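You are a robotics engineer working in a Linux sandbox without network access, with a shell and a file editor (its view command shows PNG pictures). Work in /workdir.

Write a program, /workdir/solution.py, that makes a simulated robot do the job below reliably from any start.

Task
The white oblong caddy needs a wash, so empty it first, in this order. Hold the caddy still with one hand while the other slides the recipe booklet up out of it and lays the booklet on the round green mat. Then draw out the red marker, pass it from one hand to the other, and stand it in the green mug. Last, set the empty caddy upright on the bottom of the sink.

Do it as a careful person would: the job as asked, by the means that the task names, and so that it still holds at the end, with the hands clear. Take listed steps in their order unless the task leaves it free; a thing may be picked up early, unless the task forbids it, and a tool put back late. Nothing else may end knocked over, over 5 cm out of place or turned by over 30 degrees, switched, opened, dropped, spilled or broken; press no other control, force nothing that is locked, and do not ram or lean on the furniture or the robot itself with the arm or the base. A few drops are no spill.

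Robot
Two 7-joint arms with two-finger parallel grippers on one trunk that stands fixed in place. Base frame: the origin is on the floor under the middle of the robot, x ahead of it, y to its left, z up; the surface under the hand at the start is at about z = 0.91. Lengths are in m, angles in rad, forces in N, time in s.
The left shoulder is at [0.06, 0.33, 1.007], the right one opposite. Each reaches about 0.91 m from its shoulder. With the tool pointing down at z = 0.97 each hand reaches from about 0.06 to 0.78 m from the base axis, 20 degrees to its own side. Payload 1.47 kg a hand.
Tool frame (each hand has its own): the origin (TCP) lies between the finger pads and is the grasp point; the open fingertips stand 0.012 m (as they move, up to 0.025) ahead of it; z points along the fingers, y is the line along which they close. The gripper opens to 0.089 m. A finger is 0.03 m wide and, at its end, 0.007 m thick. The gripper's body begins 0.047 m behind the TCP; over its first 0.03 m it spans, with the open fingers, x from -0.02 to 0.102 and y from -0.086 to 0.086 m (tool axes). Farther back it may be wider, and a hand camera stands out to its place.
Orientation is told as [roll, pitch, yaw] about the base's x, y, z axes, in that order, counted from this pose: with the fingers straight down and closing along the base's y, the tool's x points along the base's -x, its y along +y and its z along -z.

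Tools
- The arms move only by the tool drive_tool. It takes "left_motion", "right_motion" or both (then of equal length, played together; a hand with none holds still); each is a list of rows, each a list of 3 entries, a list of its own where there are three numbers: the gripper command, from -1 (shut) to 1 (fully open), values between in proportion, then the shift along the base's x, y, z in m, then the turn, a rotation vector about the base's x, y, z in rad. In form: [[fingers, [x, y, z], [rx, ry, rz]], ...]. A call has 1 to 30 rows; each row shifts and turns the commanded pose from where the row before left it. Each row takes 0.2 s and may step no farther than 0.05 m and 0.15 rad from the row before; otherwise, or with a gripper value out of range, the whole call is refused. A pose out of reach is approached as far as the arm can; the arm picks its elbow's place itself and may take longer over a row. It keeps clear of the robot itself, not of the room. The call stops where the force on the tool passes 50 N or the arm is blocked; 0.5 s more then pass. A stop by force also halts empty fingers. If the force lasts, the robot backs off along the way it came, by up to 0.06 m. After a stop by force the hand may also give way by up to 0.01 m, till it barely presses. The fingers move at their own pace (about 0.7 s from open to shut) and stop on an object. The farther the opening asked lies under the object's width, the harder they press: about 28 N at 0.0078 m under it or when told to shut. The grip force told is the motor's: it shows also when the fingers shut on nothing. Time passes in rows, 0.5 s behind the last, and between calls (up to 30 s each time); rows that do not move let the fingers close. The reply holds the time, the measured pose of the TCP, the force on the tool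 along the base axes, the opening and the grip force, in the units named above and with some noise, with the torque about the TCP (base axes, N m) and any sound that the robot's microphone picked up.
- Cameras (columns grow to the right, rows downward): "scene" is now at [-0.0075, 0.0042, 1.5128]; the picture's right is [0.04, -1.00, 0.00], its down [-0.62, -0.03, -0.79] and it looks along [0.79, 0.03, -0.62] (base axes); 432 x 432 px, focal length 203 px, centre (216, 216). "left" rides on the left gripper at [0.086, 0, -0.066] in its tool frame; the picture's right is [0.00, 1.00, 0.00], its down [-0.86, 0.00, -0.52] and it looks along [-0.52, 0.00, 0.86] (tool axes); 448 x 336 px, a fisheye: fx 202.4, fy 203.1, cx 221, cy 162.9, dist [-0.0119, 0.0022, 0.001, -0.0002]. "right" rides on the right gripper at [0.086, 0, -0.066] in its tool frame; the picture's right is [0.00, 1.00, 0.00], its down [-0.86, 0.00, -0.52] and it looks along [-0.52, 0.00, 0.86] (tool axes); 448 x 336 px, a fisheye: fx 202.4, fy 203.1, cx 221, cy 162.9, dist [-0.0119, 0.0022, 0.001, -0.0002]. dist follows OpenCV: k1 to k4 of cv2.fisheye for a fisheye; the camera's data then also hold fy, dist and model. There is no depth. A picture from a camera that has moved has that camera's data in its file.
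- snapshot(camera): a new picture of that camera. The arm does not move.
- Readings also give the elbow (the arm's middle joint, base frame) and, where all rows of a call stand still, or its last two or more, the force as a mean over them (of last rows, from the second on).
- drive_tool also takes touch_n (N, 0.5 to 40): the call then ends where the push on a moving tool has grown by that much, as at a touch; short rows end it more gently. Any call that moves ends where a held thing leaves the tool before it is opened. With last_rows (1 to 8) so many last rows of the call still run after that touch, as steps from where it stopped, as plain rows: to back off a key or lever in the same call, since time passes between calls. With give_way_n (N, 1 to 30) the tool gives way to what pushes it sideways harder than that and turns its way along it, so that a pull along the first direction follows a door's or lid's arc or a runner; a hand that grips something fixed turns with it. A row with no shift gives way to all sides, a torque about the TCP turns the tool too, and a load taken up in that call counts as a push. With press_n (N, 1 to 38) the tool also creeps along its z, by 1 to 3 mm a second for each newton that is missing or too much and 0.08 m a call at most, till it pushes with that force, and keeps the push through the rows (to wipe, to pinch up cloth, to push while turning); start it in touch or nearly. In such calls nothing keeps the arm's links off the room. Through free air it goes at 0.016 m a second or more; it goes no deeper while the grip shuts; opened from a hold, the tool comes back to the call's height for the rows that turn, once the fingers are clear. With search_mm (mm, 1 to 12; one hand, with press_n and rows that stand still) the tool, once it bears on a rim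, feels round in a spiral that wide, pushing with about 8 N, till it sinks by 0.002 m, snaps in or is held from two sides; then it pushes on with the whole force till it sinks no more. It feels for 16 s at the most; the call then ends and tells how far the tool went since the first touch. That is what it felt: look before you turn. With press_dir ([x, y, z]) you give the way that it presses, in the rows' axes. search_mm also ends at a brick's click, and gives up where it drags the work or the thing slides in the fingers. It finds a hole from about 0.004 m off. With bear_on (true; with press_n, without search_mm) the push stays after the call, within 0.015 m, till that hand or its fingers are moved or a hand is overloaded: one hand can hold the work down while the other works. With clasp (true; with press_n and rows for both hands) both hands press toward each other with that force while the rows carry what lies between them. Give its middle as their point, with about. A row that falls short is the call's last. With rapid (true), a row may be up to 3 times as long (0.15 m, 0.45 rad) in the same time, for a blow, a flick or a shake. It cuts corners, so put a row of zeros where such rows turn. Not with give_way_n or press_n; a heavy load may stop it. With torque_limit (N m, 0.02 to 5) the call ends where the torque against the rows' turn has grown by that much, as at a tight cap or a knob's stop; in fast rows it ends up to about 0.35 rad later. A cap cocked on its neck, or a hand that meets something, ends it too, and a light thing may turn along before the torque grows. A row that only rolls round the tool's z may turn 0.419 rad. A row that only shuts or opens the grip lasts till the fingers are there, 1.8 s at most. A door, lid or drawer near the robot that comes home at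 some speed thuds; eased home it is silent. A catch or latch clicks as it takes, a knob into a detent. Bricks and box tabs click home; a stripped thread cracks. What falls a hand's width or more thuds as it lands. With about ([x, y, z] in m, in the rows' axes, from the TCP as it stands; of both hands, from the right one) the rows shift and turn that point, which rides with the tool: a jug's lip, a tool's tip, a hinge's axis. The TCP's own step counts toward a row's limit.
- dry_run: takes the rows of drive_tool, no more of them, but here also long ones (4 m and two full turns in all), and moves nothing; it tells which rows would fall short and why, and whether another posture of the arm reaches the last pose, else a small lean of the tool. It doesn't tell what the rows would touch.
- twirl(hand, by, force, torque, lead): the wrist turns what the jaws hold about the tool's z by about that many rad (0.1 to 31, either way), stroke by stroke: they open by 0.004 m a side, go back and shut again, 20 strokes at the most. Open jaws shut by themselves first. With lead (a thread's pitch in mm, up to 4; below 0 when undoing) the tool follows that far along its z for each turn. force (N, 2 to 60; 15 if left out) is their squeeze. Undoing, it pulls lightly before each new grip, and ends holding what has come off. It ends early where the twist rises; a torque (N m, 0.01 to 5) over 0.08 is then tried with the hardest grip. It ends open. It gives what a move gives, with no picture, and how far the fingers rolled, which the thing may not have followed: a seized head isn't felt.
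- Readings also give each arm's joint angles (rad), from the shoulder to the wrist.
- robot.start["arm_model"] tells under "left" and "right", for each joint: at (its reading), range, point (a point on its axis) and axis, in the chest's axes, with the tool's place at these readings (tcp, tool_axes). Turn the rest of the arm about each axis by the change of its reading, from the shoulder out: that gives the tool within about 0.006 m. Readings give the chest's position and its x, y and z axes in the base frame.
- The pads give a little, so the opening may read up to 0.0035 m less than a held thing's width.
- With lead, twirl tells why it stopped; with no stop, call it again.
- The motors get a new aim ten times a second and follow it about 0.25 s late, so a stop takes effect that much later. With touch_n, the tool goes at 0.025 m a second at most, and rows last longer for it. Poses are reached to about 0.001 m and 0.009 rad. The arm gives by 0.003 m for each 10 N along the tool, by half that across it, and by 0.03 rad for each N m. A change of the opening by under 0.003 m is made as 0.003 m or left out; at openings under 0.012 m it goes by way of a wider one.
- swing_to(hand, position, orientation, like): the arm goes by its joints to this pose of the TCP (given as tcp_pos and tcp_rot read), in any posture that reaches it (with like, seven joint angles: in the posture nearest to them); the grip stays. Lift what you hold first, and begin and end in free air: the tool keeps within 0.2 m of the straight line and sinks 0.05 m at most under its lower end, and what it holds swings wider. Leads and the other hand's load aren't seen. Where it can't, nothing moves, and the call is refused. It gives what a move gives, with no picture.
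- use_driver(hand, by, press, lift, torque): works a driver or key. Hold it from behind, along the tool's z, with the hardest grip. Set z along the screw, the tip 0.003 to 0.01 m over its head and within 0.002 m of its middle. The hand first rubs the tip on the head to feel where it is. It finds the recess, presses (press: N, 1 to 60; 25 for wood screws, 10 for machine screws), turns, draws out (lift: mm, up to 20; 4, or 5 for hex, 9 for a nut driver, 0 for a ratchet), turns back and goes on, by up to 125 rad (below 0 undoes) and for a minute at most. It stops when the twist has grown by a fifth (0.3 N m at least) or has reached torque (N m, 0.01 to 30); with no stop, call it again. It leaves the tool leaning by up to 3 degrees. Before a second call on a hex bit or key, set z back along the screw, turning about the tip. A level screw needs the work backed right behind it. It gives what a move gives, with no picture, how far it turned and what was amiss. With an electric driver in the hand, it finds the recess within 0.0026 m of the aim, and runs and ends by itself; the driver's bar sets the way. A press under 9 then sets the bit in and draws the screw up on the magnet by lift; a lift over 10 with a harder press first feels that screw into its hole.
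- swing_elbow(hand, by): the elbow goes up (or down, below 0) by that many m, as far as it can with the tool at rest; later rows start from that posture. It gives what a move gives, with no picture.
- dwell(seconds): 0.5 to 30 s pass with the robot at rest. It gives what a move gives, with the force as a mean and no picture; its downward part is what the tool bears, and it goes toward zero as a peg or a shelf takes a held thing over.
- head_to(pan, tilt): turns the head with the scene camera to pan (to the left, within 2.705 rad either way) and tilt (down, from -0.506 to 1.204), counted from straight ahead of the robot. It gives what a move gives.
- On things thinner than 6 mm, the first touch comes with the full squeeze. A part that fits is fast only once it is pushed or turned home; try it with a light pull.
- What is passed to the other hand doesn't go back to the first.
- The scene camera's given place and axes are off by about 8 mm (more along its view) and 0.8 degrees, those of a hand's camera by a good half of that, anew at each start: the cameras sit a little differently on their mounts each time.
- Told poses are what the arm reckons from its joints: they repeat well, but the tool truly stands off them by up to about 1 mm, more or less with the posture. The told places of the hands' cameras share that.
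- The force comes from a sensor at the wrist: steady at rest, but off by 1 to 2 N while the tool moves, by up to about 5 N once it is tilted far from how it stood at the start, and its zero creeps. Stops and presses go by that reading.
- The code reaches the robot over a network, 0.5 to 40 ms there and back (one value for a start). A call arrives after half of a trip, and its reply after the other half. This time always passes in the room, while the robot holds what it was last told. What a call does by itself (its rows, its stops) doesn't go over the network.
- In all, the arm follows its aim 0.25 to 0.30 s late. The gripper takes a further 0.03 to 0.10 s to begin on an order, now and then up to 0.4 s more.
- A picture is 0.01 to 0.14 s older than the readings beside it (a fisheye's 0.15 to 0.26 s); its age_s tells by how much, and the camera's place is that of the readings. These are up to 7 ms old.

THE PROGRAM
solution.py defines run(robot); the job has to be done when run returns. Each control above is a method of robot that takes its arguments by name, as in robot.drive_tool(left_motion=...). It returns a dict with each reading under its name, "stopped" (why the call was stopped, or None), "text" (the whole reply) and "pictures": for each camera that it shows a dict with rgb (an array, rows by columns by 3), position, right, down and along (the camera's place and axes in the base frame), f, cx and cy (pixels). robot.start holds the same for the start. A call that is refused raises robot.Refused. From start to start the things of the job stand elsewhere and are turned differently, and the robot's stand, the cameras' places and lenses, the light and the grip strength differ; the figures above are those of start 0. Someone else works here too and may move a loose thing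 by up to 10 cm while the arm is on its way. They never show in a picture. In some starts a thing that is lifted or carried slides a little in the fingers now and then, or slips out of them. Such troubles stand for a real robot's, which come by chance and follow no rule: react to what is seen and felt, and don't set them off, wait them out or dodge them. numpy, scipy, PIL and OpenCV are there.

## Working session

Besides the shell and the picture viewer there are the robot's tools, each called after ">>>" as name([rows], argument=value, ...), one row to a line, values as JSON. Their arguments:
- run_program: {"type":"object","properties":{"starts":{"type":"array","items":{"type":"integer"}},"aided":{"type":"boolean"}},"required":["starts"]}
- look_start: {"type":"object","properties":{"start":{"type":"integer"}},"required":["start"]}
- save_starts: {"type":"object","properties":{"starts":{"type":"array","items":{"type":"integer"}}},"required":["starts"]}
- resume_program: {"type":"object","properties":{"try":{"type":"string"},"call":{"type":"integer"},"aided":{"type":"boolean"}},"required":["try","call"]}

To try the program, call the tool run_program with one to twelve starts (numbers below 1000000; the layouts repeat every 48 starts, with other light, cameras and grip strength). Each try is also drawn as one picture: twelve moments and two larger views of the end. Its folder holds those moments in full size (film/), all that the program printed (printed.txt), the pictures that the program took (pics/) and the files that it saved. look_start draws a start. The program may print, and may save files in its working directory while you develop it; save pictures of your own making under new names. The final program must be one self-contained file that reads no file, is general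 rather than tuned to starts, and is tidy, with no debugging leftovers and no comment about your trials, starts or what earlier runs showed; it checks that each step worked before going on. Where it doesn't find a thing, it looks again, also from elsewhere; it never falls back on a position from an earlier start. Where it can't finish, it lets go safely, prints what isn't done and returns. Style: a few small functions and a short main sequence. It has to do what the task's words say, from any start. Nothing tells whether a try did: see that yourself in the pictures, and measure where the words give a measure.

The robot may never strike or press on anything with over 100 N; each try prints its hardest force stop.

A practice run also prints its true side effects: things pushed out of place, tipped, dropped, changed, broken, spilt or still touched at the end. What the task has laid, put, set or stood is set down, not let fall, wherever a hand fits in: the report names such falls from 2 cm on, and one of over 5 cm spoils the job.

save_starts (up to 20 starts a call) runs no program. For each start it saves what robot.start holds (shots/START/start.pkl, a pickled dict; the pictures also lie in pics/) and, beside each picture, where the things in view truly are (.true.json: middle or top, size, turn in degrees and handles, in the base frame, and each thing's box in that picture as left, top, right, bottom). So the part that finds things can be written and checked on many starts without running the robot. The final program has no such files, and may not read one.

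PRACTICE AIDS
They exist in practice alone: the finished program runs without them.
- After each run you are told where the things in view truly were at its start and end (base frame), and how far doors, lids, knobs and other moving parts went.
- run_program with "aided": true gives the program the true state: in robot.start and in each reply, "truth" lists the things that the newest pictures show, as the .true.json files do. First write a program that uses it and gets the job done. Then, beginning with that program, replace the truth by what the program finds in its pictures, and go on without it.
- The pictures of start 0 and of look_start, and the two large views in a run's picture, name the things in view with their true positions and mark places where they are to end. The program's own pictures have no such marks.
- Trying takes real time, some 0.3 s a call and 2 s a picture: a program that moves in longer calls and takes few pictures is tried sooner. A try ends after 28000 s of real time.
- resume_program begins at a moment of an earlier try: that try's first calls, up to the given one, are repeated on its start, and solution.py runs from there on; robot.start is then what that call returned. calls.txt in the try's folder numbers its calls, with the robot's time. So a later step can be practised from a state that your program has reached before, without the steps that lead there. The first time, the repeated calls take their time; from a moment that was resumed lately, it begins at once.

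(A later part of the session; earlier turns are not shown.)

```bash
cd /workdir; cat src/h_find.py src/h_job.py
```

```text
# ---------------------------------------------------------------- finding the things

CAMERAS = ("scene", "left", "right")
SLIDES, SWIVELS = np.array([1, 1, 0, 0, 0, 0]), np.array([1, 1, 0, 0, 0, 14])
PIVOTS, ROLLS = np.array([1, 0, 1, 0, 12, 0]), np.array([0.7, 0.7, 0.7, 10, 10, 0])
LEANS, LIES = np.array([0.15, 0.15, 0.15, 1.5, 1.5, 0.5]), np.array([1, 0.3, 1, 3, 10, 3])
LEAST_SUPPORT = {"sink": 0.2, "mat": 0.28, "mug": 0.28, "caddy": 0.22, "booklet": 0.42, "marker": 0.45}
NEAR = 0.14


def look(job):
    """A new view from each camera."""
    robot, views = np.vstack([arm.spheres() for arm in job.arms]), []
    for camera in CAMERAS:
        view = View(DBG.pic(job, camera, job.robot.snapshot(camera=camera))["pictures"][camera], job.mounts[camera])
        if camera not in job.tints:
            job.tints[camera] = view.tint()
        views.append(view.prepare(job.tints[camera], robot))
    return views


def showing(views, colour, points, count, least=0.5):
    """Those of the points that show the colour best, in the least number of views or more."""
    seen, shown = np.sum([view.colour_at(colour, points) for view in views], 0)
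    order = np.argsort(-(shown + 0.3 * (len(views) - seen)))
    return points[order[shown[order] > least][:count]]


def spread(points, turns):
    return (np.array([shift(point) for point in points]).reshape(-1, 1, 4, 4) @ np.array(turns)).reshape(-1, 4, 4)


def guesses(job, views, name, near, wide):
    """Stacks of poses that the thing may be close to."""
    if name == "sink":
        return [spread(grid(np.arange(0.3, 0.9, 0.03), np.arange(-0.1, 0.7, 0.03), [TOP]), [HERE])]
    floor = job.floor()[near(job.floor())]
    counter, yaws = floor[floor[:, 2] == TOP], np.array([turn(Z, yaw) for yaw in range(0, 360, 24)])
    if name in ("mat", "mug"):
        return [spread(counter, [HERE])]
    if name == "caddy":
        parts, rests = ([counter], [HERE]) if job.stowed else ([counter, floor[floor[:, 2] < TOP][::2]], [HERE, TOPPLED])
        return [spread(showing(views, "pale", part + 0.05 * Z, 200) - 0.05 * Z, yaws @ rest) for part, rest in product(parts, rests)]
    if name == "marker":
        pocket = [shift(0.037, -SLOT, 0) @ turn(Z, yaw) @ shift(-0.037, SLOT, 0) @ MARKER_IN_CADDY @ back(out)
                  for yaw, out in product((0, 180), (0, 0.04, 0.08))]
        space = (floor[:, None] + np.arange(0.007, 0.15, 0.012)[:, None] * Z).reshape(-1, 3)
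        lies = [yaw @ turn(Y, tilt) @ back(depth) for yaw, tilt, depth in product(yaws, (90, 120, 150), (0.015, 0.067))]
        return [job.at["caddy"] @ pocket, spread(showing(views, "red", space, 40), lies)]
    slot = job.at["caddy"] @ [booklet_in_slot(x, lean) for x, lean in product(np.linspace(-0.024, 0.024, 7), (-11, 11))]
    if name in job.stowed and not wide:
        return [slot]
    clear = floor[obstacle("caddy", job.at["caddy"])(floor) > 0.05]
    return [slot, spread(showing(views, "pale", clear + 0.006 * Z, 200), yaws[:8] @ turn(X, 90))]


def freedom_of(name, pose):
    standing, lying = {"caddy": (SWIVELS, PIVOTS), "booklet": (LEANS, LIES), "marker": (ROLLS, ROLLS)}.get(name, (SLIDES, SLIDES))
    return standing if abs(pose[2, 2]) > 0.5 else lying


def sticking_out(shape, pose, caddy):
    """The shape without the pieces that would lie inside the caddy."""
    inside = obstacle("caddy", caddy)
    return [(colour, pieces[inside(placed(pose, pieces[:, 0])) > 0]) for colour, pieces in shape]


def shape_of(job, name, pose):
    if name == "caddy":
        contents = [sticking_out(moved(at, SHAPES[thing]), HERE, HERE) for thing, at in job.stowed.items()]
        return sum(contents, SHAPES[name])
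    return sticking_out(SHAPES[name], pose, job.at["caddy"]) if name == "booklet" else SHAPES[name]


def search(job, views, name, within):
    """The thing's pose as the views show it, within a distance of its last place; or None."""
    def near(points):
        return np.linalg.norm(points[:, :2] - before[:2, 3], axis=1) < (within if name in job.at else np.inf)

    def refined(poses, ease=1):
        return fit(views, shape_of(job, name, poses[0]), poses, ease * freedom_of(name, poses[0]), job.rng, job.at.get(name))
    before = job.at.get(name, HERE)
    stacks = [poses[near(poses[:, :3, 3])] for poses in guesses(job, views, name, near, within > NEAR)]
    fits = [refined(poses) for poses in stacks if len(poses)]
    if name in job.at:
        ends = (HERE, OTHER_END) if name == "marker" and name not in job.stowed else (HERE,)
        fits += [refined(before[None] @ end) for end in ends] + [refined(before[None], 0)]
    DBG.found(job, name, within, fits, max(fits, key=lambda found: found.score, default=None))
    for found in sorted(fits, key=lambda found: -found.score):
        expected = apart(found.pose, before) < 0.015
        if found.support > LEAST_SUPPORT[name] * (1 if not expected else 0.35 if name in job.stowed else 0.6):
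            return found.pose
    return None


def locate(job, name, views=None):
    """Find the thing anew, looking again from elsewhere where need be."""
    places = [job.at[name][:3, 3] if name in job.at else (0.6, 0, TOP), (0.6, -0.25, TOP), (0.6, 0.2, TOP)]
    for place, within in zip([None, *places], (NEAR, 2 * NEAR, np.inf, np.inf)):
        if place is not None:
            look_from_elsewhere(job, place)
        pose = search(job, views if views and place is None else look(job), name, within)
        if pose is not None:
            return job.note(name, pose)
    raise Trouble(f"the {name} is not to be seen")


def look_from_elsewhere(job, target):
    heading = np.arctan2(target[1], target[0]) + job.rng.uniform(-0.15, 0.15)
    job.robot.head_to(pan=float(heading), tilt=0.75)
    for arm in job.arms:
        if not arm.engaged:
            eyes = [*target[:2], TOP] + job.rng.uniform((-0.3, 0, 0.25), (0.05, 0.3, 0.42), (12, 3)) * [1, arm.sign, 1]
            with suppress(OutOfReach):
                watch(job, arm, eyes, target, -30 * np.linalg.norm(eyes - (arm.pose @ CAMERA_IN_HAND)[:3, 3], axis=1))


def watch(job, arm, eyes, target, bias=0):
    """Bring the hand's camera to one of these places, aimed at the target."""
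    poses = np.array([aimed(target - eye, Y, eye) @ turn(Z, roll) @ inv(CAMERA_IN_HAND)
                      for eye, roll in product(eyes, range(0, 360, 45))])
    legs = [Leg(poses, arm.width if arm.holds else OPEN, arm.load, job.obstacles(arm))]
    job.travel(arm, legs, np.repeat(np.broadcast_to(bias, len(eyes)), 8))


def park(job, arm):
    watch(job, arm, grid((0.22, 0.28), (0.24 * arm.sign, 0.31 * arm.sign), [1.36]), np.array([0.58, 0.1 * arm.sign - 0.03, TOP]))


def notice_changes(job, views, but=None):
    """Find anew those things on the counter that are plainly no longer where they were."""
    for name in ("mat", "mug", "caddy"):
        if name in job.at and name != but:
            seen, borne = np.sum([view.match(shape_of(job, name, None), job.at[name][None], 0.005) for view in views], 0)
            DBG.note("check", name, round(seen[0]), round(borne[0] / (seen[0] + 1), 2))
            if borne < LEAST_SUPPORT[name] * (seen - 50) and (pose := search(job, views, name, NEAR)) is not None:
                job.note(name, pose)


def measure_in_hand(job, arm, views):
    """See how the held thing sits between the fingers by now."""
    before = arm.pose @ arm.held
    found = fit(views, SHAPES[arm.holds], before[None], PIVOTS, job.rng, before, 0.01)
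    DBG.found(job, arm.holds, 0, [found], found)
    if found.support > LEAST_SUPPORT[arm.holds]:
        arm.hold(arm.holds, found.pose)


def survey(job):
    """Move the hands out of the way, calibrate the cameras and find everything."""
    job.robot.head_to(pan=0.0, tilt=0.75)
    for arm in job.arms:
        park(job, arm)
    for arm, view in zip(job.arms, look(job)[1:]):
        view.depth[:] = 9
        job.mounts[arm.side] = mount_error(view, finger_shape(arm.width), arm.pose, np.array([1, 1, 1, 0, 0, 0]), 0.003, job.rng)
    views = look(job)
    for name in ("sink", "caddy", "mat", "mug"):
        locate(job, name, views)
    middle = shift(0.6, 0, TOP)
    scene = sum((moved(inv(middle) @ job.at[name], shape_of(job, name, None)) for name in ("sink", "caddy", "mat", "mug")), [])
    job.mounts["scene"] = mount_error(views[0], scene, middle, np.array([1, 1, 1, 2, 2, 2]), 0.01, job.rng)
    job.unexplored = []


# ---------------------------------------------------------------- moving

def rows_along(start, poses, pace):
    """Steps along the poses, in lots of at most 30 that each ease in and out."""
    path = np.concatenate([[start], poses])
    steps = step_between(path[:-1], path[1:])
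    effort = np.maximum(np.linalg.norm(steps[:, :3], axis=1) / 0.045, np.linalg.norm(steps[:, 3:], axis=1) / 0.135)
    marks = np.cumsum(np.r_[0, effort / pace + 1e-9])
    lots = int(marks[-1] / 19) + 1
    t = np.linspace(0, 1, int(1.5 * marks[-1] / lots) + 3)
    for lot in range(lots):
        where = np.interp((lot + t * t * (3 - 2 * t)) * marks[-1] / lots, marks, np.arange(len(path)))
        k = np.minimum(where.astype(int), len(steps) - 1)
        points = stepped(path[k], steps[k] * (where - k)[:, None])
        yield step_between(points[:-1], points[1:])


class Job:
    """The robot, and what is known of the room."""

    def __init__(self, robot):
        self.robot, self.rng = robot, np.random.default_rng(0)
        self.arms = self.left, self.right = Arm("left", robot.start), Arm("right", robot.start)
        self.mounts, self.tints = dict.fromkeys(CAMERAS, HERE), {}
        self.unexplored = [block(shift(0.75, 0, 0.56), (1, 2, 1.12))]
        self.at = {}                          # poses of the things that no hand carries
        self.stowed = {"booklet": booklet_in_slot(-0.012, 11), "marker": MARKER_IN_CADDY}
        self.passed = False                   # whether the marker has changed hands

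    def note(self, name, pose):
        """Record where a thing is; what is in the caddy goes along with it."""
        self.at[name] = pose
        if name == "caddy":
            self.at.update({thing: pose @ place for thing, place in self.stowed.items()})
        elif name in BALLS:
            self.stowed.pop(name, None)
            place = inv(self.at["caddy"]) @ pose
            if abs(place[2, 2]) > 0.3 and obstacle("caddy", HERE)(load_of(name, place)[:, :3]).min() == 0:
                self.stowed[name] = place

    def floor(self):
        """Points all over the wood beside the sink and the sink's floor."""
        counter = grid(np.arange(-0.31, 0.3, 0.015), np.arange(-0.82, -0.26, 0.015), [0])
        bowl = grid(np.arange(-0.15, 0.151, 0.015), np.arange(-0.195, 0.2, 0.015), [SINK_FLOOR - TOP])
        return placed(self.at["sink"], np.vstack([counter, bowl]))

    def obstacles(self, arm, *but):
        """All that is in the arm's way, but for the things named; with no arm given, all but the arms."""
        things = [obstacle(name, pose) for name, pose in self.at.items() if name not in ("sink", *but)]
        others = [balls(other.spheres(load=other.load)) for other in self.arms if arm not in (None, other)]
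        return (room(self.at["sink"]) if "sink" in self.at else []) + self.unexplored + things + others

    def take(self, arm, name):
        arm.hold(name, self.at.pop(name))
        self.stowed.pop(name, None)

    def leave(self, arm):
        """Record that the hand no longer carries its thing."""
        self.note(arm.holds, arm.pose @ arm.held)
        arm.holds, arm.load = None, NO_LOAD

    def send(self, arm, steps, **stops):
        """Drive the rows; tell whether they ended at the touch that was asked for."""
        rows = [[2 * arm.opening / OPEN - 1, step[:3].tolist(), step[3:].tolist()] for step in steps]
        reply = self.robot.drive_tool(**{arm.side + "_motion": rows}, **stops)
        stopped = reply["stopped"] or ""
        for each in self.arms:
            each.read(reply)
        DBG.sent(self, arm, reply, len(rows), stops)
        for each in self.arms:
            if each.holds and each.width < WIDTHS[each.holds] - 0.0045:
                name = each.holds
                self.leave(each)
                each.engaged = True
                raise Trouble(f"the {name} slipped out of the {each.side} hand")
        if stopped and "as much as was asked" not in stopped:
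            raise Trouble(stopped)
        return bool(stopped)

    def drive(self, arm, *poses, pace=1.0, **stops):
        """Lead the tool through the poses; tell whether it ended early at a touch."""
        return any(self.send(arm, steps, **stops) for steps in rows_along(arm.pose, poses, pace))

    def fingers(self, arm, opening):
        if abs(opening - arm.opening) > 0.001:
            arm.opening = opening
            self.send(arm, np.zeros((1, 6)))

    def risk(self, arm, poses):
        """Cost of carrying along paths: best low, well over the counter and, for the caddy, upright."""
        if not arm.holds:
            return 0
        load = placed(poses, arm.load[:, :3])
        outside = np.maximum(self.at["sink"][0, 3] - 0.24 - load[..., 0].mean(-1), 0)
        tilt = (1 - (poses @ arm.held)[..., 2, 2]) * (arm.holds == "caddy")
        return (25 * np.maximum(load[..., 2].min(-1) - TOP - 0.025, 0) + 100 * outside + 100 * tilt).mean(0)

    def travel(self, arm, legs, bias=0, outlook=None):
        """Go to the first pose of the best way through the legs; give that way's index."""
        found = plan(arm, legs, self.rng, bias, outlook, lambda poses: self.risk(arm, poses))
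        if not found:
            raise OutOfReach(f"the {arm.side} arm finds no free way")
        way, path, cost = found
        DBG.note('plan', arm.side, way, round(cost, 1))
        arm.opening, arm.engaged = 0 if arm.holds else legs[0].width, False
        self.drive(arm, *path, pace=0.4 if arm.holds == "caddy" else 1)
        return way
```

```bash
cd /workdir; cat src/i_steps.py src/z_dbg.py; cat build.sh summ.py
```

```text
# ---------------------------------------------------------------- gripping and letting go

def grasp_legs(grips, opening, obstacles, stand_off=0.065):
    return [Leg(grips @ back(stand_off), opening, NO_LOAD, obstacles), Leg(grips, opening, NO_LOAD, obstacles)]


def best_cost(arm, legs, bias=0):
    return rank(arm, legs, bias)[1][:1].min(initial=np.inf)


def look_again(job, name):
    """Bring up to date what is known, above all of the thing named."""
    views = look(job)
    notice_changes(job, views, name)
    if name in job.at:
        locate(job, name, views)


def reach_for(job, arm, name, ways, outlook=None):
    """Go to the first pose of one of ways() and look again; give that way's poses once they still hold."""
    for _ in range(5):
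        way = job.travel(arm, *ways(), outlook)
        look_again(job, name)
        legs = ways()[0]
        DBG.note("reach", name, round(apart(legs[0].poses[way], arm.pose), 4), rehearse(arm, arm.q[None], legs, np.array([way]))[0])
        if apart(legs[0].poses[way], arm.pose) < 0.02 and rehearse(arm, arm.q[None], legs, np.array([way]))[0] < np.inf:
            arm.engaged = True
            job.drive(arm, legs[0].poses[way])
            return [leg.poses[way] for leg in legs[1:]]
    raise Trouble(f"the {name} does not stay in one place")


def close_on(job, arm, name, grip):
    """Feel the way to the grip, shut the fingers and check that the thing is between them."""
    if job.drive(arm, grip, touch_n=6):
        if apart(arm.pose, grip) > 0.006:
            raise Trouble(f"the {arm.side} hand met something on its way to the {name}")
        job.drive(arm, arm.pose @ back(0.004))
    job.fingers(arm, 0)
    if not WIDTHS[name] - 0.004 < arm.width < 1.1 * WIDTHS[name] + 0.003:
        raise Trouble(f"the {arm.side} hand missed the {name}")


def pick(job, arm, name, ways):
    """Grip the thing in one of the ways and take it to that way's last pose."""
    grip, free = reach_for(job, arm, name, ways)
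    close_on(job, arm, name, grip)
    job.take(arm, name)
    job.drive(arm, free, pace=0.4)
    arm.engaged = False


def set_down(job, arm, name, standing):
    """Lower the held thing till it stands on the thing named, which must be where it was seen."""
    touched = (job.drive(arm, up(0.02) @ standing, touch_n=5, pace=0.5)
               or job.drive(arm, up(-0.025) @ standing, touch_n=3, pace=0.1))
    if not touched or arm.pose[2, 3] > standing[2, 3] + 0.04:
        raise Trouble(f"the {arm.holds} did not come to stand where the {name} should be")
    DBG.note("short of floor", round(arm.pose[2, 3] - standing[2, 3], 4))
    before = job.at[name]
    notice_changes(job, look(job))
    if apart(job.at[name], before) > 0.02:
        raise Trouble(f"the {name} has moved")


def let_go(job, arm, opening):
    job.leave(arm)
    job.fingers(arm, opening)


def withdraw(job, arm):
    """Take the hand out from among things: up with what it holds, else open and back."""
    if arm.engaged and arm.holds:
        job.drive(arm, up(0.1) @ arm.pose, pace=0.4)
    elif arm.engaged:
        job.fingers(arm, arm.opening or min(arm.width + 0.025, OPEN))
        job.drive(arm, arm.pose @ back(0.07), pace=0.4)
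    arm.engaged = False


def stand_back(job, *arms):
    for arm in arms:
        withdraw(job, arm)
        park(job, arm)


# ---------------------------------------------------------------- the caddy

def grip_caddy_end(job, arm, grips, bias, outlook):
    def ways():
        above = [block(job.at["booklet"] @ up(0.06), BOOKLET + [0, 0, 0.12])] if "booklet" in job.stowed else []
        return grasp_legs(job.at["caddy"] @ grips, OPEN, job.obstacles(arm) + above), bias
    close_on(job, arm, "caddy", reach_for(job, arm, "caddy", ways, outlook)[0])
    job.note("caddy", arm.pose @ arm.clamped("caddy", job.at["caddy"]))


def best_slide(job, arm, q, grip):
    """The cost and the tool's last pose of the best slide of the caddy toward the robot."""
    spots, around = counter_spots(job.at["sink"], job.at["caddy"]), job.obstacles(arm, "caddy", *job.stowed)
    moves = spots @ inv(job.at["caddy"])
    load = np.vstack([load_of(name, inv(grip) @ job.at[name]) for name in ("caddy", *job.stowed)])
    for distance in around:                   # what is tight already may stay so
        load[:, 3] = np.minimum(load[:, 3], distance(placed(grip, load[:, :3])) - 0.006)
    legs = [Leg(np.tile(up(0.004) @ grip, (len(spots), 1, 1)), CADDY[1], load, around),
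            Leg(up(0.004) @ moves @ grip, CADDY[1], load, around), Leg(moves @ grip @ back(0.07), OPEN, NO_LOAD, around)]
    cost = rehearse(arm, np.tile(q, (len(spots), 1)), legs, np.arange(len(spots)))[0]
    cost += 40 * np.hypot(spots[:, 0, 3] - 0.45, spots[:, 1, 3] + 0.03) - spots[:, :2, 0] @ [-1.2, 1.6]
    return cost.min(), moves[cost.argmin()] @ grip


def bring_closer(job):
    """Slide the caddy to where both arms reach it well."""
    for arm in job.arms:
        with suppress(OutOfReach):
            grip_caddy_end(job, arm, DRAGS, 20 * abs(DRAGS[:, 0, 1]),
                           lambda way, q: best_slide(job, arm, q[-1], job.at["caddy"] @ DRAGS[way])[0])
            cost, goal = best_slide(job, arm, arm.q, arm.pose)
            DBG.note("slide", arm.side, cost)
            if cost < np.inf:
                job.take(arm, "caddy")
                job.drive(arm, up(0.004) @ arm.pose, up(0.004) @ goal, goal, pace=0.4)
                let_go(job, arm, OPEN)
            return regroup(job)
    return push_caddy(job, nudge_ways)


def push_caddy(job, ways):
    """Lead a hand through one of the ways, pushing the caddy along with its fingertips."""
    for arm in job.arms:
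        with suppress(OutOfReach):
            job.drive(arm, *reach_for(job, arm, "caddy", lambda: ways(job, arm)), pace=0.2)
            return regroup(job)
    raise OutOfReach("neither arm reaches the caddy")


def nudge_ways(job, arm):
    """Ways to swing one end of the caddy out from the wall, by pushing on that end at a slant."""
    caddy, around = job.at["caddy"], job.obstacles(arm, "caddy", *job.stowed)
    inward = -np.sign(NUDGES[:, :1, 3]) * np.r_[caddy[:3, 0], 0, 0, 0]
    outward = -np.sign(caddy[0, 1]) * np.r_[caddy[:3, 1], 0, 0, 0]
    pushes = [Leg(stepped(caddy @ NUDGES, step), 0.014, NO_LOAD, around) for step in (0.014 * inward, 0.044 * inward + 0.045 * outward)]
    to_mug = np.linalg.norm(caddy[:3, 3] + 0.115 * inward[:, :3] - job.at["mug"][:3, 3], axis=1)
    return grasp_legs(caddy @ NUDGES, 0.014, job.obstacles(arm)) + pushes, dread(to_mug - MUG_RADIUS, 0.01)


def righting_ways(job, arm):
    """Ways to hook a finger into the toppled caddy's mouth and roll it back onto its base."""
    caddy, around = job.at["caddy"], job.obstacles(arm, "caddy")
    rim = np.array([(caddy @ turn(X, -angle) @ shift(0, 0.041, 0.081))[:3, 3] for angle in range(0, 81, 16)])
    swing = [Leg(shift(point - rim[0]) @ caddy @ HOOKS, 0.045, NO_LOAD, around) for point in rim]
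    return [Leg(caddy @ up(0.05) @ HOOKS, 0.045, NO_LOAD, job.obstacles(arm)), *swing], 8 * abs(HOOKS[:, 0, 2]) + 5 * abs(HOOKS[:, 1, 2])


def hold_caddy(job):
    """Hold the caddy with the left hand, in a way that leaves the booklet to the right one."""
    legs, bias = booklet_ways(job, job.obstacles(None, "booklet"))
    ways, _, postures = rank(job.right, legs, bias)
    picks = np.arange(len(ways))[::len(ways) // 80 + 1]

    def booklet_cost(_, left_postures):
        left = [balls(job.left.spheres(left_postures[-1], CADDY[1]))]
        beside = [leg._replace(obstacles=leg.obstacles + left) for leg in legs]
        return (rehearse(job.right, postures[picks, 0], beside, ways[picks])[0] + bias[ways[picks]]).min(initial=np.inf)
    grip_caddy_end(job, job.left, HOLDS, 0, booklet_cost)


def lift_caddy(job):
    def ways():
        grips = job.at["caddy"] @ CARRIES
        lift = Leg(up(0.045) @ grips, CADDY[1], NO_LOAD, job.obstacles(arm, "caddy"))
        return grasp_legs(grips, OPEN, job.obstacles(arm)) + [lift], 2 * abs(CARRIES[:, 0, 2])
    arm = job.left
    pick(job, arm, "caddy", ways)


def caddy_to_sink(job):
    arm = job.left
    if not arm.holds:
        if job.at["caddy"][2, 2] < 0.5:
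            push_caddy(job, righting_ways)
        lift_caddy(job)
    standing, around = sink_spots(job.at["sink"]) @ inv(arm.held), job.obstacles(arm)
    way = job.travel(arm, [Leg(up(0.22) @ standing, CADDY[1], arm.load, around), Leg(up(0.04) @ standing, CADDY[1], arm.load, around),
                           Leg(standing, 0.08, NO_LOAD, around), Leg(up(0.21) @ standing, 0.08, NO_LOAD, around)])
    arm.engaged = True
    set_down(job, arm, "sink", standing[way])
    let_go(job, arm, 0.08)
    job.drive(arm, up(0.21) @ standing[way], pace=0.6)
    arm.engaged = False
    locate(job, "caddy")
    park(job, arm)
    if job.at["caddy"][2, 3] > SINK_FLOOR + 0.02 or job.at["caddy"][2, 2] < 0.5:
        raise Trouble("the caddy does not stand in the sink")


# ---------------------------------------------------------------- the booklet

def booklet_ways(job, obstacles):
    """Ways to grip the booklet and slide it out; the slot lets it lean toward the arm meanwhile."""
    caddy, place = job.at["caddy"], job.stowed["booklet"]
    axis = place[:3, 2] * np.sign(place[2, 2])
    grips = turn(Y, np.degrees(np.arcsin(axis[0]))) @ BOOKLET_GRIPS
    leans, x, z = grid((9, 3), (5, -15, -35)), place[0, 3], max(place[2, 3] - BOOKLET[2] / 2, 0.006)
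    firsts = np.concatenate([caddy @ booklet_in_slot(x, np.copysign(lean, axis[1]), z) @ grips for lean, _ in leans])
    lasts = np.concatenate([caddy @ booklet_in_slot(x, lean, 0.148) @ grips for _, lean in leans])
    off_centre = abs(np.cross(BOOKLET_GRIPS[:, :3, 3], BOOKLET_GRIPS[:, :3, 2])[:, 1])
    bias = np.add.outer(([9, 5] - leans) @ [0.1, 0.02], 8 * off_centre).ravel()
    standing = obstacles + [obstacle("booklet", job.at["booklet"])]
    return grasp_legs(firsts, 0.08, standing) + [Leg(lasts, BOOKLET[1], NO_LOAD, obstacles)], bias


def lay_booklet(job):
    """Stand the booklet's far edge on the mat and let its near edge down on the lower finger."""
    arm, gap = job.right, 0.042
    reach = placed(arm.held, grid(*np.outer(BOOKLET / 2, (-1, 1))))[:, 2].max()

    def ways():
        standing = lay_ways(job.at["mat"], arm.held, reach)
        low, around = np.array([let_down(pose, reach, reach + 0.016, gap) for pose in standing]), job.obstacles(arm)
        out = low.copy()
        out[:, :2, 3] -= 0.06 * low[:, :2, 2]
        margin = counter_margin(job.at["sink"], placed(standing, arm.load[:, :3])).min(1)
        return [Leg(up(0.06) @ standing, BOOKLET[1], arm.load, around),
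                Leg(up(0.015) @ standing, BOOKLET[1], load_of("booklet", arm.held), around),
                Leg(low, gap, NO_LOAD, around), Leg(out, gap, NO_LOAD, around),
                Leg(up(0.06) @ out, gap, NO_LOAD, around)], 1000 * np.maximum(0.045 - margin, 0)
    set_down(job, arm, "mat", up(-0.015) @ reach_for(job, arm, "mat", ways)[0])
    standing = arm.pose
    felt = (standing[2, 3] - TOP - MAT_HEIGHT / 2) / -standing[2, 2]
    swing = [let_down(standing, felt, max(felt, reach + 0.016), gap, share) for share in np.linspace(0, 1, 6)]
    let_go(job, arm, gap)
    job.note("booklet", aimed(standing[:3, 2] * [1, 1, 0], Z, job.at["mat"][:3, 3] + 0.009 * Z))
    job.drive(arm, *swing, pace=0.3)
    job.drive(arm, shift(-0.06 * standing[:2, 2], 0) @ arm.pose, pace=0.15)
    job.drive(arm, up(0.06) @ arm.pose)
    arm.engaged = False


def booklet_to_mat(job):
    if "booklet" in job.stowed:
        hold_caddy(job)
        pick(job, job.right, "booklet", lambda: booklet_ways(job, job.obstacles(job.right, "booklet")))
    if job.right.holds:
        lay_booklet(job)
    stand_back(job, job.right, job.left)
    look_again(job, "booklet")
    off = job.at["booklet"][:3, 3] - job.at["mat"][:3, 3]
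    DBG.note("booklet off", off.round(3))
    if np.hypot(*off[:2]) > 0.05 or off[2] > 0.025:
        raise Trouble("the booklet does not lie on the mat")


# ---------------------------------------------------------------- the marker

def marker_ways(job, arm):
    """Ways to draw the marker out of what it stands in, or to lift it, best by its cap, from where it lies."""
    cap = job.at["marker"][:3, 3]
    axis, top = max(job.at["marker"] @ [HERE, OTHER_END], key=lambda end: end[:3, 2] @ [0.1, 0.2, -1])[:3, 2:].T
    marker = aimed(axis, np.cross(Z, axis + 1e-6 * X), top)
    if axis[2] < -0.3:
        grips, pull = marker @ CAP_GRIPS, shift(0.11 * Z - 0.03 * axis)
    else:
        grips, pull = marker @ np.resize(CROSS_GRIPS, CAP_GRIPS.shape), up(0.05)
        grips[:, 2, 3] = np.maximum(grips[:, 2, 3], (TOP if cap[2] > TOP - 0.05 else SINK_FLOOR) + 0.0275)
    out = Leg(pull @ grips, 0.015, NO_LOAD, job.obstacles(arm, "marker"))
    return grasp_legs(grips, 0.045, job.obstacles(arm), 0.05) + [out], 200 * np.linalg.norm(grips[:, :3, 3] - cap, axis=1)


def mug_legs(job, held, load, obstacles):
    standing, tilted = mug_ways(job.at["mug"], held), mug_ways(job.at["mug"], held, 15)
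    return [Leg(up(0.1) @ standing @ back(0.075), 0.014, load, obstacles), Leg(up(0.13) @ tilted, 0.014, load, obstacles),
            Leg(up(0.004) @ standing, 0.014, NO_LOAD, obstacles), Leg(standing @ back(0.004), 0.022, NO_LOAD, obstacles),
            Leg(standing @ back(0.07), 0.022, NO_LOAD, obstacles)]


def pass_marker(job):
    """Offer the marker over the counter, and take it in a grip that suits the mug."""
    giver, taker = job.arms
    kinds = np.array([on_marker(0, depth, lean, 0.011) for depth, lean in product(np.arange(0.04, 0.057, 0.004), (-45, -58))])
    prices = [best_cost(taker, mug_legs(job, inv(kind), NO_LOAD, job.obstacles(None))) for kind in kinds]
    takes = np.concatenate([turn(Z, about) @ kinds for about in range(0, 360, 30)])

    def ways(marker, giving):
        around, grips = job.obstacles(None) + [balls(giving)], marker @ takes
        legs = grasp_legs(grips, 0.04, around + [obstacle("marker", marker)]) + [Leg(grips, 0.014, NO_LOAD, around)]
        return legs, np.tile(prices, 12)
    near = max(job.at["sink"][0, 3] - 0.2, 0.4)
    places = (near, 0, 1.11), (near + 0.08, -0.05, 1.11), (near + 0.03, -0.02, 1.17)
    offers = spread(places, [turn(X, tilt) @ turn(Z, yaw) @ turn(Y, 180) @ inv(giver.held)
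                             for tilt, yaw in product((-20, 0, 20), range(0, 360, 30))])
    around = job.obstacles(giver)
    job.travel(giver, [Leg(offers, 0.014, giver.load, around), Leg(offers @ back(0.07), 0.04, NO_LOAD, around)], 0,
               lambda way, q: best_cost(taker, *ways(offers[way] @ giver.held, giver.spheres(q[0]))))
    giver.engaged = True
    close_on(job, taker, "marker", reach_for(job, taker, "marker", lambda: ways(giver.pose @ giver.held, giver.spheres()))[0])
    job.leave(giver)
    job.take(taker, "marker")
    job.passed = True
    stand_back(job, giver)


def stand_marker(job):
    arm = job.right
    above, low, *_ = reach_for(job, arm, "mug", lambda: (mug_legs(job, arm.held, arm.load, job.obstacles(arm)), 0))
    job.drive(arm, above)
    set_down(job, arm, "mug", up(-0.004) @ low)
    let_go(job, arm, 0.022)
    stand_back(job, arm)


def marker_to_mug(job):
    if "marker" in job.at:
        arm = job.right if job.passed else job.left
        pick(job, arm, "marker", lambda: marker_ways(job, arm))
    if not job.passed:
        pass_marker(job)
    stand_marker(job)
    over_mug = placed(job.at["mug"], grid(*[np.linspace(-0.045, 0.045, 10)] * 2, [MUG_HEIGHT + 0.015]))
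    views = look(job)
    DBG.note("red over mug", np.sum([view.colour_at("red", over_mug) for view in views], 0)[1].max())
    if not len(showing(views, "red", over_mug, 1, 0.7)):
        raise Trouble("the marker does not stand in the mug")


# ---------------------------------------------------------------- the job

def regroup(job):
    """Bring the hands back into free air and see where everything is by now."""
    for arm in sorted(job.arms, key=lambda arm: bool(arm.holds)):
        with suppress(Trouble):
            stand_back(job, arm)
    views = look(job)
    for arm in job.arms:
        if arm.holds == "marker":
            measure_in_hand(job, arm, views)
    for name in ("caddy", "mat", "mug", "booklet", "marker"):
        if name in job.at:
            with suppress(Trouble):
                locate(job, name, views)


def persist(job, step):
    """Try a step till it has worked, each time from how things then are."""
    for tries_left in range(5, -1, -1):
        try:
            return step(job)
        except (Trouble, job.robot.Refused) as trouble:
            if not tries_left:
                raise
            print("Trying again:", trouble)
            DBG.note("TROUBLE", trouble)
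            regroup(job)
            if isinstance(trouble, OutOfReach) and not any(arm.holds for arm in job.arms):
                with suppress(Trouble):
                    bring_closer(job)


def put_aside(job, arm):
    """Set what the hand holds down on a free part of the counter, as flat as it will lie."""
    withdraw(job, arm)
    points = job.floor()[counter_margin(job.at["sink"], job.floor()) > 0.09][::23]
    tilts = [HERE] if arm.holds == "caddy" else [turn(axis, angle) for axis, angle in product((X, Y), range(0, 360, 45))]
    poses = spread(points, [turn(Z, yaw) @ tilt @ inv(arm.held) for yaw, tilt in product(range(0, 360, 90), tilts)])
    load = load_of(arm.holds, arm.held)
    heights = placed(poses, load[:, :3])[..., 2]
    poses[:, 2, 3] += TOP + 0.015 - heights.min(1)
    legs = [Leg(up(lift) @ poses, arm.width, load, job.obstacles(arm)) for lift in (0.05, 0)]
    way = job.travel(arm, legs, 100 * np.ptp(heights, axis=1))
    arm.engaged = True
    job.drive(arm, up(-0.03) @ poses[way], touch_n=3)
    let_go(job, arm, min(arm.width + 0.02, OPEN))


def run(robot):
    job = Job(robot)
    DBG.begin(job)
    to_do = {"find the things": survey, "lay the booklet on the mat": booklet_to_mat,
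             "stand the marker in the mug": marker_to_mug, "set the caddy in the sink": caddy_to_sink}
    try:
        for task, step in list(to_do.items()):
            persist(job, step)
            del to_do[task]
    except (Trouble, robot.Refused) as trouble:
        for arm in job.arms:
            with suppress(Trouble, robot.Refused):
                if arm.holds:
                    put_aside(job, arm)
                stand_back(job, arm)
        print(f"Not done, since {trouble}:", ", ".join(to_do))


import pickle, time, traceback
def dprint(*a):
    if DBG.console: print(*a)
    else:
        with open('dbg.txt','a') as f: print(*a,file=f)
class DBG:
    console = False
    log = []; truth = {}; t = 0; last = None; fresh = {}; pics = {}; shown = {}
    def begin(job):
        DBG.t0 = time.time(); DBG.job = job
        DBG.keep(job.robot.start)
    def keep(reply):
        new = {t["name"] + ("_goal" if "top" in t else ""): t for t in reply.get("truth") or []}
        job = DBG.job
        for k, t in new.items():
            f = "top" if "top" in t else "centre"
            if k in DBG.truth and np.linalg.norm(np.subtract(t[f], DBG.truth[k][f])) > 0.004 and k[:4] in ("whit", "mug_", "gree") and not (k[:4] == "whit" and "caddy" not in job.at):
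                dprint("   MOVED", k, DBG.truth[k][f], DBG.truth[k].get("yaw"), "->", t[f], t.get("yaw"))
        DBG.truth.update(new)
        return new
    def sent(job, arm, reply, n, stops):
        DBG.t = reply["time"]; DBG.last = reply; DBG.keep(reply)
        dprint(f"{reply['time']:6.1f} {arm.side[0]} n={n} {stops or ''} p={reply[arm.side+'_tcp_pos']} w={arm.width} F={reply[arm.side+'_wrist_force']} q={np.round(arm.q,1).tolist()}",
              ("STOP " + reply["stopped"][:90]) if reply["stopped"] else "", reply.get("heard", ""))
    def note(*a): dprint("   #", *a)
    def pic(job, c, r):
        if c == "scene": DBG.fresh = {}; DBG.pics = {}
        DBG.pics[c] = r["pictures"][c]; DBG.fresh.update(DBG.keep(r))
        if r.get("heard"): dprint("   heard", r["heard"])
        if c == "right":
            tag = "/".join(f.name for f in traceback.extract_stack()[:-2] if f.name not in ("run", "persist", "<module>", "real_run", "_run_module_as_main", "_run_code", "reach_for", "look_again"))[-60:]
            DBG.log.append(dict(tag=tag, t=DBG.t, pics=DBG.pics, truth=dict(DBG.truth), fresh=DBG.fresh, at=dict(job.at), stowed=dict(job.stowed), mounts=dict(job.mounts), tints=dict(job.tints),
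                            arms={a.side: dict(q=a.q, pose=a.pose, width=a.width, holds=a.holds, held=a.held, load=a.load) for a in job.arms}))
            dprint("   look", len(DBG.log) - 1, tag)
        return r
    def error(name, pose, T=None):
        T = DBG.fresh if T is None else T
        try:
            if name == "caddy":
                c = T["white recipe caddy"]
                if c.get("tilt", 0) > 45 or pose[2, 2] < 0.5: return np.round(np.r_[1000 * ((pose @ up(0.047))[:3, 3] - c["centre"]), np.degrees(np.arccos(min(1, pose[2, 2]))) - c.get("tilt", 0)])
                d = step_between(shift(c["centre"][:2], c["centre"][2] - 0.047) @ turn(Z, c["yaw"]), pose)
                return np.round(np.r_[d[:3] * 1000, (np.degrees(d[5]) + 90) % 180 - 90])
            if name in ("mat", "sink") or name == "mug" and "mug_goal" in T:
                return np.round(1000 * (pose[:2, 3] - T[dict(mat="green trivet_goal", sink="sink bowl inside_goal", mug="mug_goal")[name]]["top"][:2]))
            if name == "mug":
                m = T["mug"]; a = np.radians(m["yaw"]); return np.round(1000 * (pose[:2, 3] - np.array(m["centre"][:2]) + 0.018 * np.array([np.cos(a), np.sin(a)])))
            if name == "booklet":
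                b = T["recipe booklet"]; return np.round(np.r_[1000 * (pose[:3, 3] - b["centre"]), np.degrees(np.arccos(abs(pose[2, 2]))) - b["tilt"]])
            if name == "marker":
                cap, body = np.array(T["marker cap"]["centre"]), np.array(T["red marker"]["centre"]); a = (body - cap) / np.linalg.norm(body - cap)
                if pose[:3, 2] @ a < 0: pose = pose @ OTHER_END
                return np.round(np.r_[1000 * (pose[:3, 3] - cap + 0.0245 * a), np.degrees(np.arccos(min(1, pose[:3, 2] @ a)))])
        except KeyError: return None
    def found(job, name, within, fits, best):
        dprint("   found", name, within, " ".join(f"{f.score:.0f}:{f.support:.2f}" for f in fits), best and best.pose[:3, 3].round(3), "err", best and DBG.error(name, best.pose))
    def end(job):
        dprint("real", time.time() - DBG.t0, "cpu", time.process_time())
        pickle.dump(dict(start=job.robot.start, log=DBG.log), open("log.pkl", "wb"))
DROPS = []
plain_send = Job.send
def dropping_send(job, arm, steps, **stops):
    if not hasattr(job, "drops"):
        rng = np.random.default_rng(int(job.robot.start["pictures"]["scene"]["rgb"].sum()))
        job.drops = {(n, s): int(rng.integers(a, b)) for n, s, a, b in DROPS}; dprint("   # drops", job.drops)
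    key = arm.holds, arm.side
    if key in job.drops and not stops and len(steps) > 1 and "bring_closer" not in [f.name for f in traceback.extract_stack()]:
        k = job.drops[key]; job.drops[key] -= len(steps)
        if k < len(steps):
            del job.drops[key]; dprint("   # DROP", key)
            rows = [[-1 if i < k else 2 * min(arm.width + 0.008, OPEN) / OPEN - 1, s[:3].tolist(), s[3:].tolist()] for i, s in enumerate(steps[:k + 2])]
            job.robot.drive_tool(**{arm.side + "_motion": rows})
            if key[0] == "caddy": job.robot.drive_tool(**{arm.side + "_motion": [[rows[-1][0], [0, 0, 0], [0, 0, 0]]]})
            return plain_send(job, arm, np.zeros((1, 6)))
    return plain_send(job, arm, steps, **stops)
Job.send = dropping_send
TOPPLE = False
plain_lift = lift_caddy
def lift_caddy(job):
    plain_lift(job)
    if TOPPLE and not hasattr(job, "toppled") and job.at["sink"][0, 3] > 0.55:
        job.toppled = True; arm = job.left
        rng = np.random.default_rng(int(job.robot.start["pictures"]["scene"]["rgb"].sum()))
        spots = np.array([job.at["sink"] @ shift(rng.uniform(-0.2, -0.05), rng.uniform(-0.4, -0.28), 0.003) @ turn(Z, rng.uniform(0, 360)) for _ in range(200)])
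        tilt = shift(0, -0.029, 0) @ turn(X, 48) @ shift(0, 0.029, 0)
        around = job.obstacles(arm); things = [obstacle(n, job.at[n]) for n in ("mug", "mat", "booklet")]
        spots = np.array([s for s in spots if min(o(placed(s @ shift(0, -0.075, 0) @ TOPPLED, BALLS["caddy"][:, :3])).min() for o in things) > 0.03])
        legs = [Leg(up(0.05) @ spots @ inv(arm.held), 0.058, arm.load, around), Leg(spots @ inv(arm.held), 0.058, NO_LOAD, around), Leg(spots @ tilt @ inv(arm.held), OPEN, NO_LOAD, around), Leg(spots @ tilt @ inv(arm.held) @ back(0.07), OPEN, NO_LOAD, around)]
        way = job.travel(arm, legs, rng.uniform(0, 30, len(spots)))
        job.drive(arm, legs[1].poses[way], *[spots[way] @ shift(0, -0.029, 0) @ turn(X, a) @ shift(0, 0.029, 0) @ inv(arm.held) for a in (16, 32, 48)], pace=0.6)
        let_go(job, arm, OPEN); job.at["caddy"] = spots[way] @ up(0.04); arm.engaged = True
        raise Trouble("TOPPLED on purpose")
real_run = run
def run(robot):
    try: real_run(robot)
    except Exception: dprint(traceback.format_exc()); raise
    finally: DBG.end(DBG.job)
#!/bin/bash
cd /workdir/src
cat a_head.py b_geom.py c_things.py d_arm.py e_plan.py f_ways.py g_see.py h_find.py h_job.py i_steps.py z_dbg.py > ../solution.py
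python3 -m py_compile ../solution.py
import sys,glob,re,numpy as np
for d in sorted(sum((glob.glob('runs/'+a+'*') for a in sys.argv[1:]),[]),key=lambda s:(s[:8],int(s.split('start')[1]))):
    out=[];plans=[];sh=[];last='';prev='';lk=''
    for l in open(d+'/dbg.txt'):
        w=l.split()
        if not w: continue
        if w[0]=='look': lk=w[1]
        if w[0]=='#' and w[1]=='plan' and float(w[4])>9: plans.append(w[2][0]+str(round(float(w[4]))))
        if 'short of floor' in l: sh.append(round(float(w[-1])*1000))
        if 'TROUBLE' in l: out.append(f"L{lk} TROUBLE "+' '.join(w[2:])[:70]+'  <'+last[:120]+'>')
        if w[0]=='MOVED' and prev!='MOVED': out.append(f"L{lk} "+l.strip()[:110])
        if 'booklet off' in l: sh.append('off%.0f'%(1000*np.hypot(*[float(x) for x in re.findall(r'-?\d\.\d*',l)[:2]])))
        if 'red over' in l: sh.append('red%.1f'%float(w[-1]))
        if w[0]=='found' and 'err [' in l:
            e=[abs(float(x)) for x in re.findall(r'-?\d+\.',l.split('err')[1])]
            if max(e)>9: out.append(f"L{lk} "+l.strip())
        if re.match(r'\d+\.\d',w[0]):
            last=l.strip();F=np.linalg.norm(eval(re.search(r'F=(\[.*?\])',l)[1]))
            if F>9 or 'thud' in l or 'click' in l: out.append(f"L{lk} "+re.sub(r'q=\[.*?\]','',l.strip())[:150])
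        if w[0]=='heard' or 'Error' in l: out.append(f"L{lk} "+l.strip())
        if w[0]!='look': prev=w[0] if w[0]=='MOVED' else ''
    print(d[5:],'plans',*plans,'|',*sh)
    for o in out[:14]: print('    ',o)
```

```bash
cd /workdir; cat ed.py; cat r18.py; cat data.py; cat drops.sh; cat slides.py
```

```text
def sub(f,a,b):
    s=open(f).read(); assert s.count(a)==1,(f,a,s.count(a)); open(f,'w').write(s.replace(a,b))
from data import *
S.DBG.console=False
S.DBG.found=lambda *a:None
S.DBG.pic=lambda j,c,r:r
name=sys.argv[1]
def truth(name,T,pose):
    if name=='marker':
        if 'marker cap' not in T or 'red marker' not in T: return None
        cap,body=np.array(T['marker cap']['centre']),np.array(T['red marker']['centre']);a=(body-cap)/np.linalg.norm(body-cap)
        return cap+(0.134-0.0245)*a
    return np.array(T['recipe booklet']['centre']) if 'recipe booklet' in T else None
def key(name,pose): return (pose@S.up(0.134))[:3,3] if name=='marker' else pose[:3,3]
rows=[];rng=np.random.default_rng(0)
SL=np.array([S.shift(x,0,z+0.012)@S.turn(S.Y,a)@S.back(0.012) for x,z,a in S.product((-0.03,-0.015,0,0.015,0.03),(-0.01,0.005,0.02,0.035),(-24,-12,0,12,24))])
for d in sorted(glob.glob('runs/01[2468]*')+glob.glob('runs/015_start53')):
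    run=d[5:];st,L=load(run);job=newjob(st)
    for i,e in enumerate(L):
        if e['arms']['right']['holds']==name and e['tag'].split('/')[-1] in('stand_marker','lay_booklet','regroup'):
            t=truth(name,e['fresh'],None)
            if t is None: continue
            goto(job,e,True);v=S.look(job);arm=job.right;true_held=arm.held
            row=[]
            for pert in (S.HERE,S.shift(rng.normal(0,.012),0,-abs(rng.normal(0,.012)))@S.turn(S.Y,rng.choice([-15,15]) if name=='marker' else rng.normal(0,4))):
                held=pert@true_held;before=arm.pose@held
                row.append(np.linalg.norm(key(name,before)-t)*1000)
                for vs in (v,v[:2]):
                    f=S.fit(vs,S.SHAPES[name],arm.pose@SL@held,S.PIVOTS,rng,before,0.01)
                    s,b=np.sum([w.match(S.SHAPES[name],before[None],0.004) for w in vs],0)
                    row+=[np.linalg.norm(key(name,f.pose)-t)*1000,f.support*100,100*b[0]/(s[0]+20)]
            rows.append(row)
            if row[0]>12 or row[1]>20 or row[4]>20: print(run,i,np.round(row[:7]).astype(int))
rows=np.array(rows);print(len(rows));print(np.percentile(rows,[0,10,50,90,100],axis=0).round().astype(int))
import glob,pickle,numpy as np,solution as S,sys,time
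from dev import *
S.DBG.console=True
def load(run):
    d=pickle.load(open(glob.glob('runs/'+run)[0]+'/log.pkl','rb')); return d['start'],d['log']
def draw(v,shape,pose,col=(255,0,255),im=None):
    im=v.picture['rgb'].copy() if im is None else im
    loc=S.inv(v.pose)@pose;eye=S.inv(loc)[:3,3]
    for c,P in shape:
        f=[P[:,k]@eye>(P[:,0]*P[:,k]).sum(1) for k in (2,3)]
        for a,b in v.pixels(S.placed(loc,P[f[0]!=f[1],:2])): cv2.line(im,tuple(np.int32(np.clip(a,-3e3,3e3)*16)),tuple(np.int32(np.clip(b,-3e3,3e3)*16)),col,1,cv2.LINE_AA,4)
    return im
class Stub:
    class Refused(Exception): pass
    def __init__(s,start): s.start=start
    def snapshot(s,camera): return dict(pictures={camera:s.e['pics'][camera]},truth=list(s.e['fresh'].values()))
    def head_to(s,**k): pass
S.park=lambda *a:None
S.look_from_elsewhere=lambda *a:print('   ELSEWHERE')
def goto(job,e,full=False):
    job.robot.e=e
    for a in job.arms:
        d=e['arms'][a.side];a.q,a.pose,a.width=d['q'],d['pose'],max(d['width'],0.001)
        if full: a.holds,a.held,a.load=d['holds'],d['held'],d['load']
    if full: job.unexplored=[]
    if full: job.at,job.stowed,job.mounts,job.tints=dict(e['at']),dict(e['stowed']),dict(e['mounts']),dict(e['tints'])
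def newjob(st):
    job=S.Job(Stub(st));S.DBG.job=job;S.DBG.truth={};S.DBG.log=[];S.DBG.t0=0;return job
#!/bin/bash
cd /workdir; sed -i "s/^DROPS = .*/DROPS = [$1]/" src/z_dbg.py; ./build.sh
from data import *
import glob,os
for d in sorted(sum((glob.glob('runs/'+a+'*') for a in sys.argv[1:]),[])):
    st,L=load(os.path.basename(d));out=[]
    for i,e in enumerate(L):
        for s,a in e['arms'].items():
            if a['holds']:
                err=S.DBG.error(a['holds'],a['pose']@a['held'],e['fresh'])
                if err is not None and abs(err).max()>6: out.append(f"L{i}{a['holds'][0]}{s[0]}{err.astype(int).tolist()}")
    if out: print(d[5:],*out)
```

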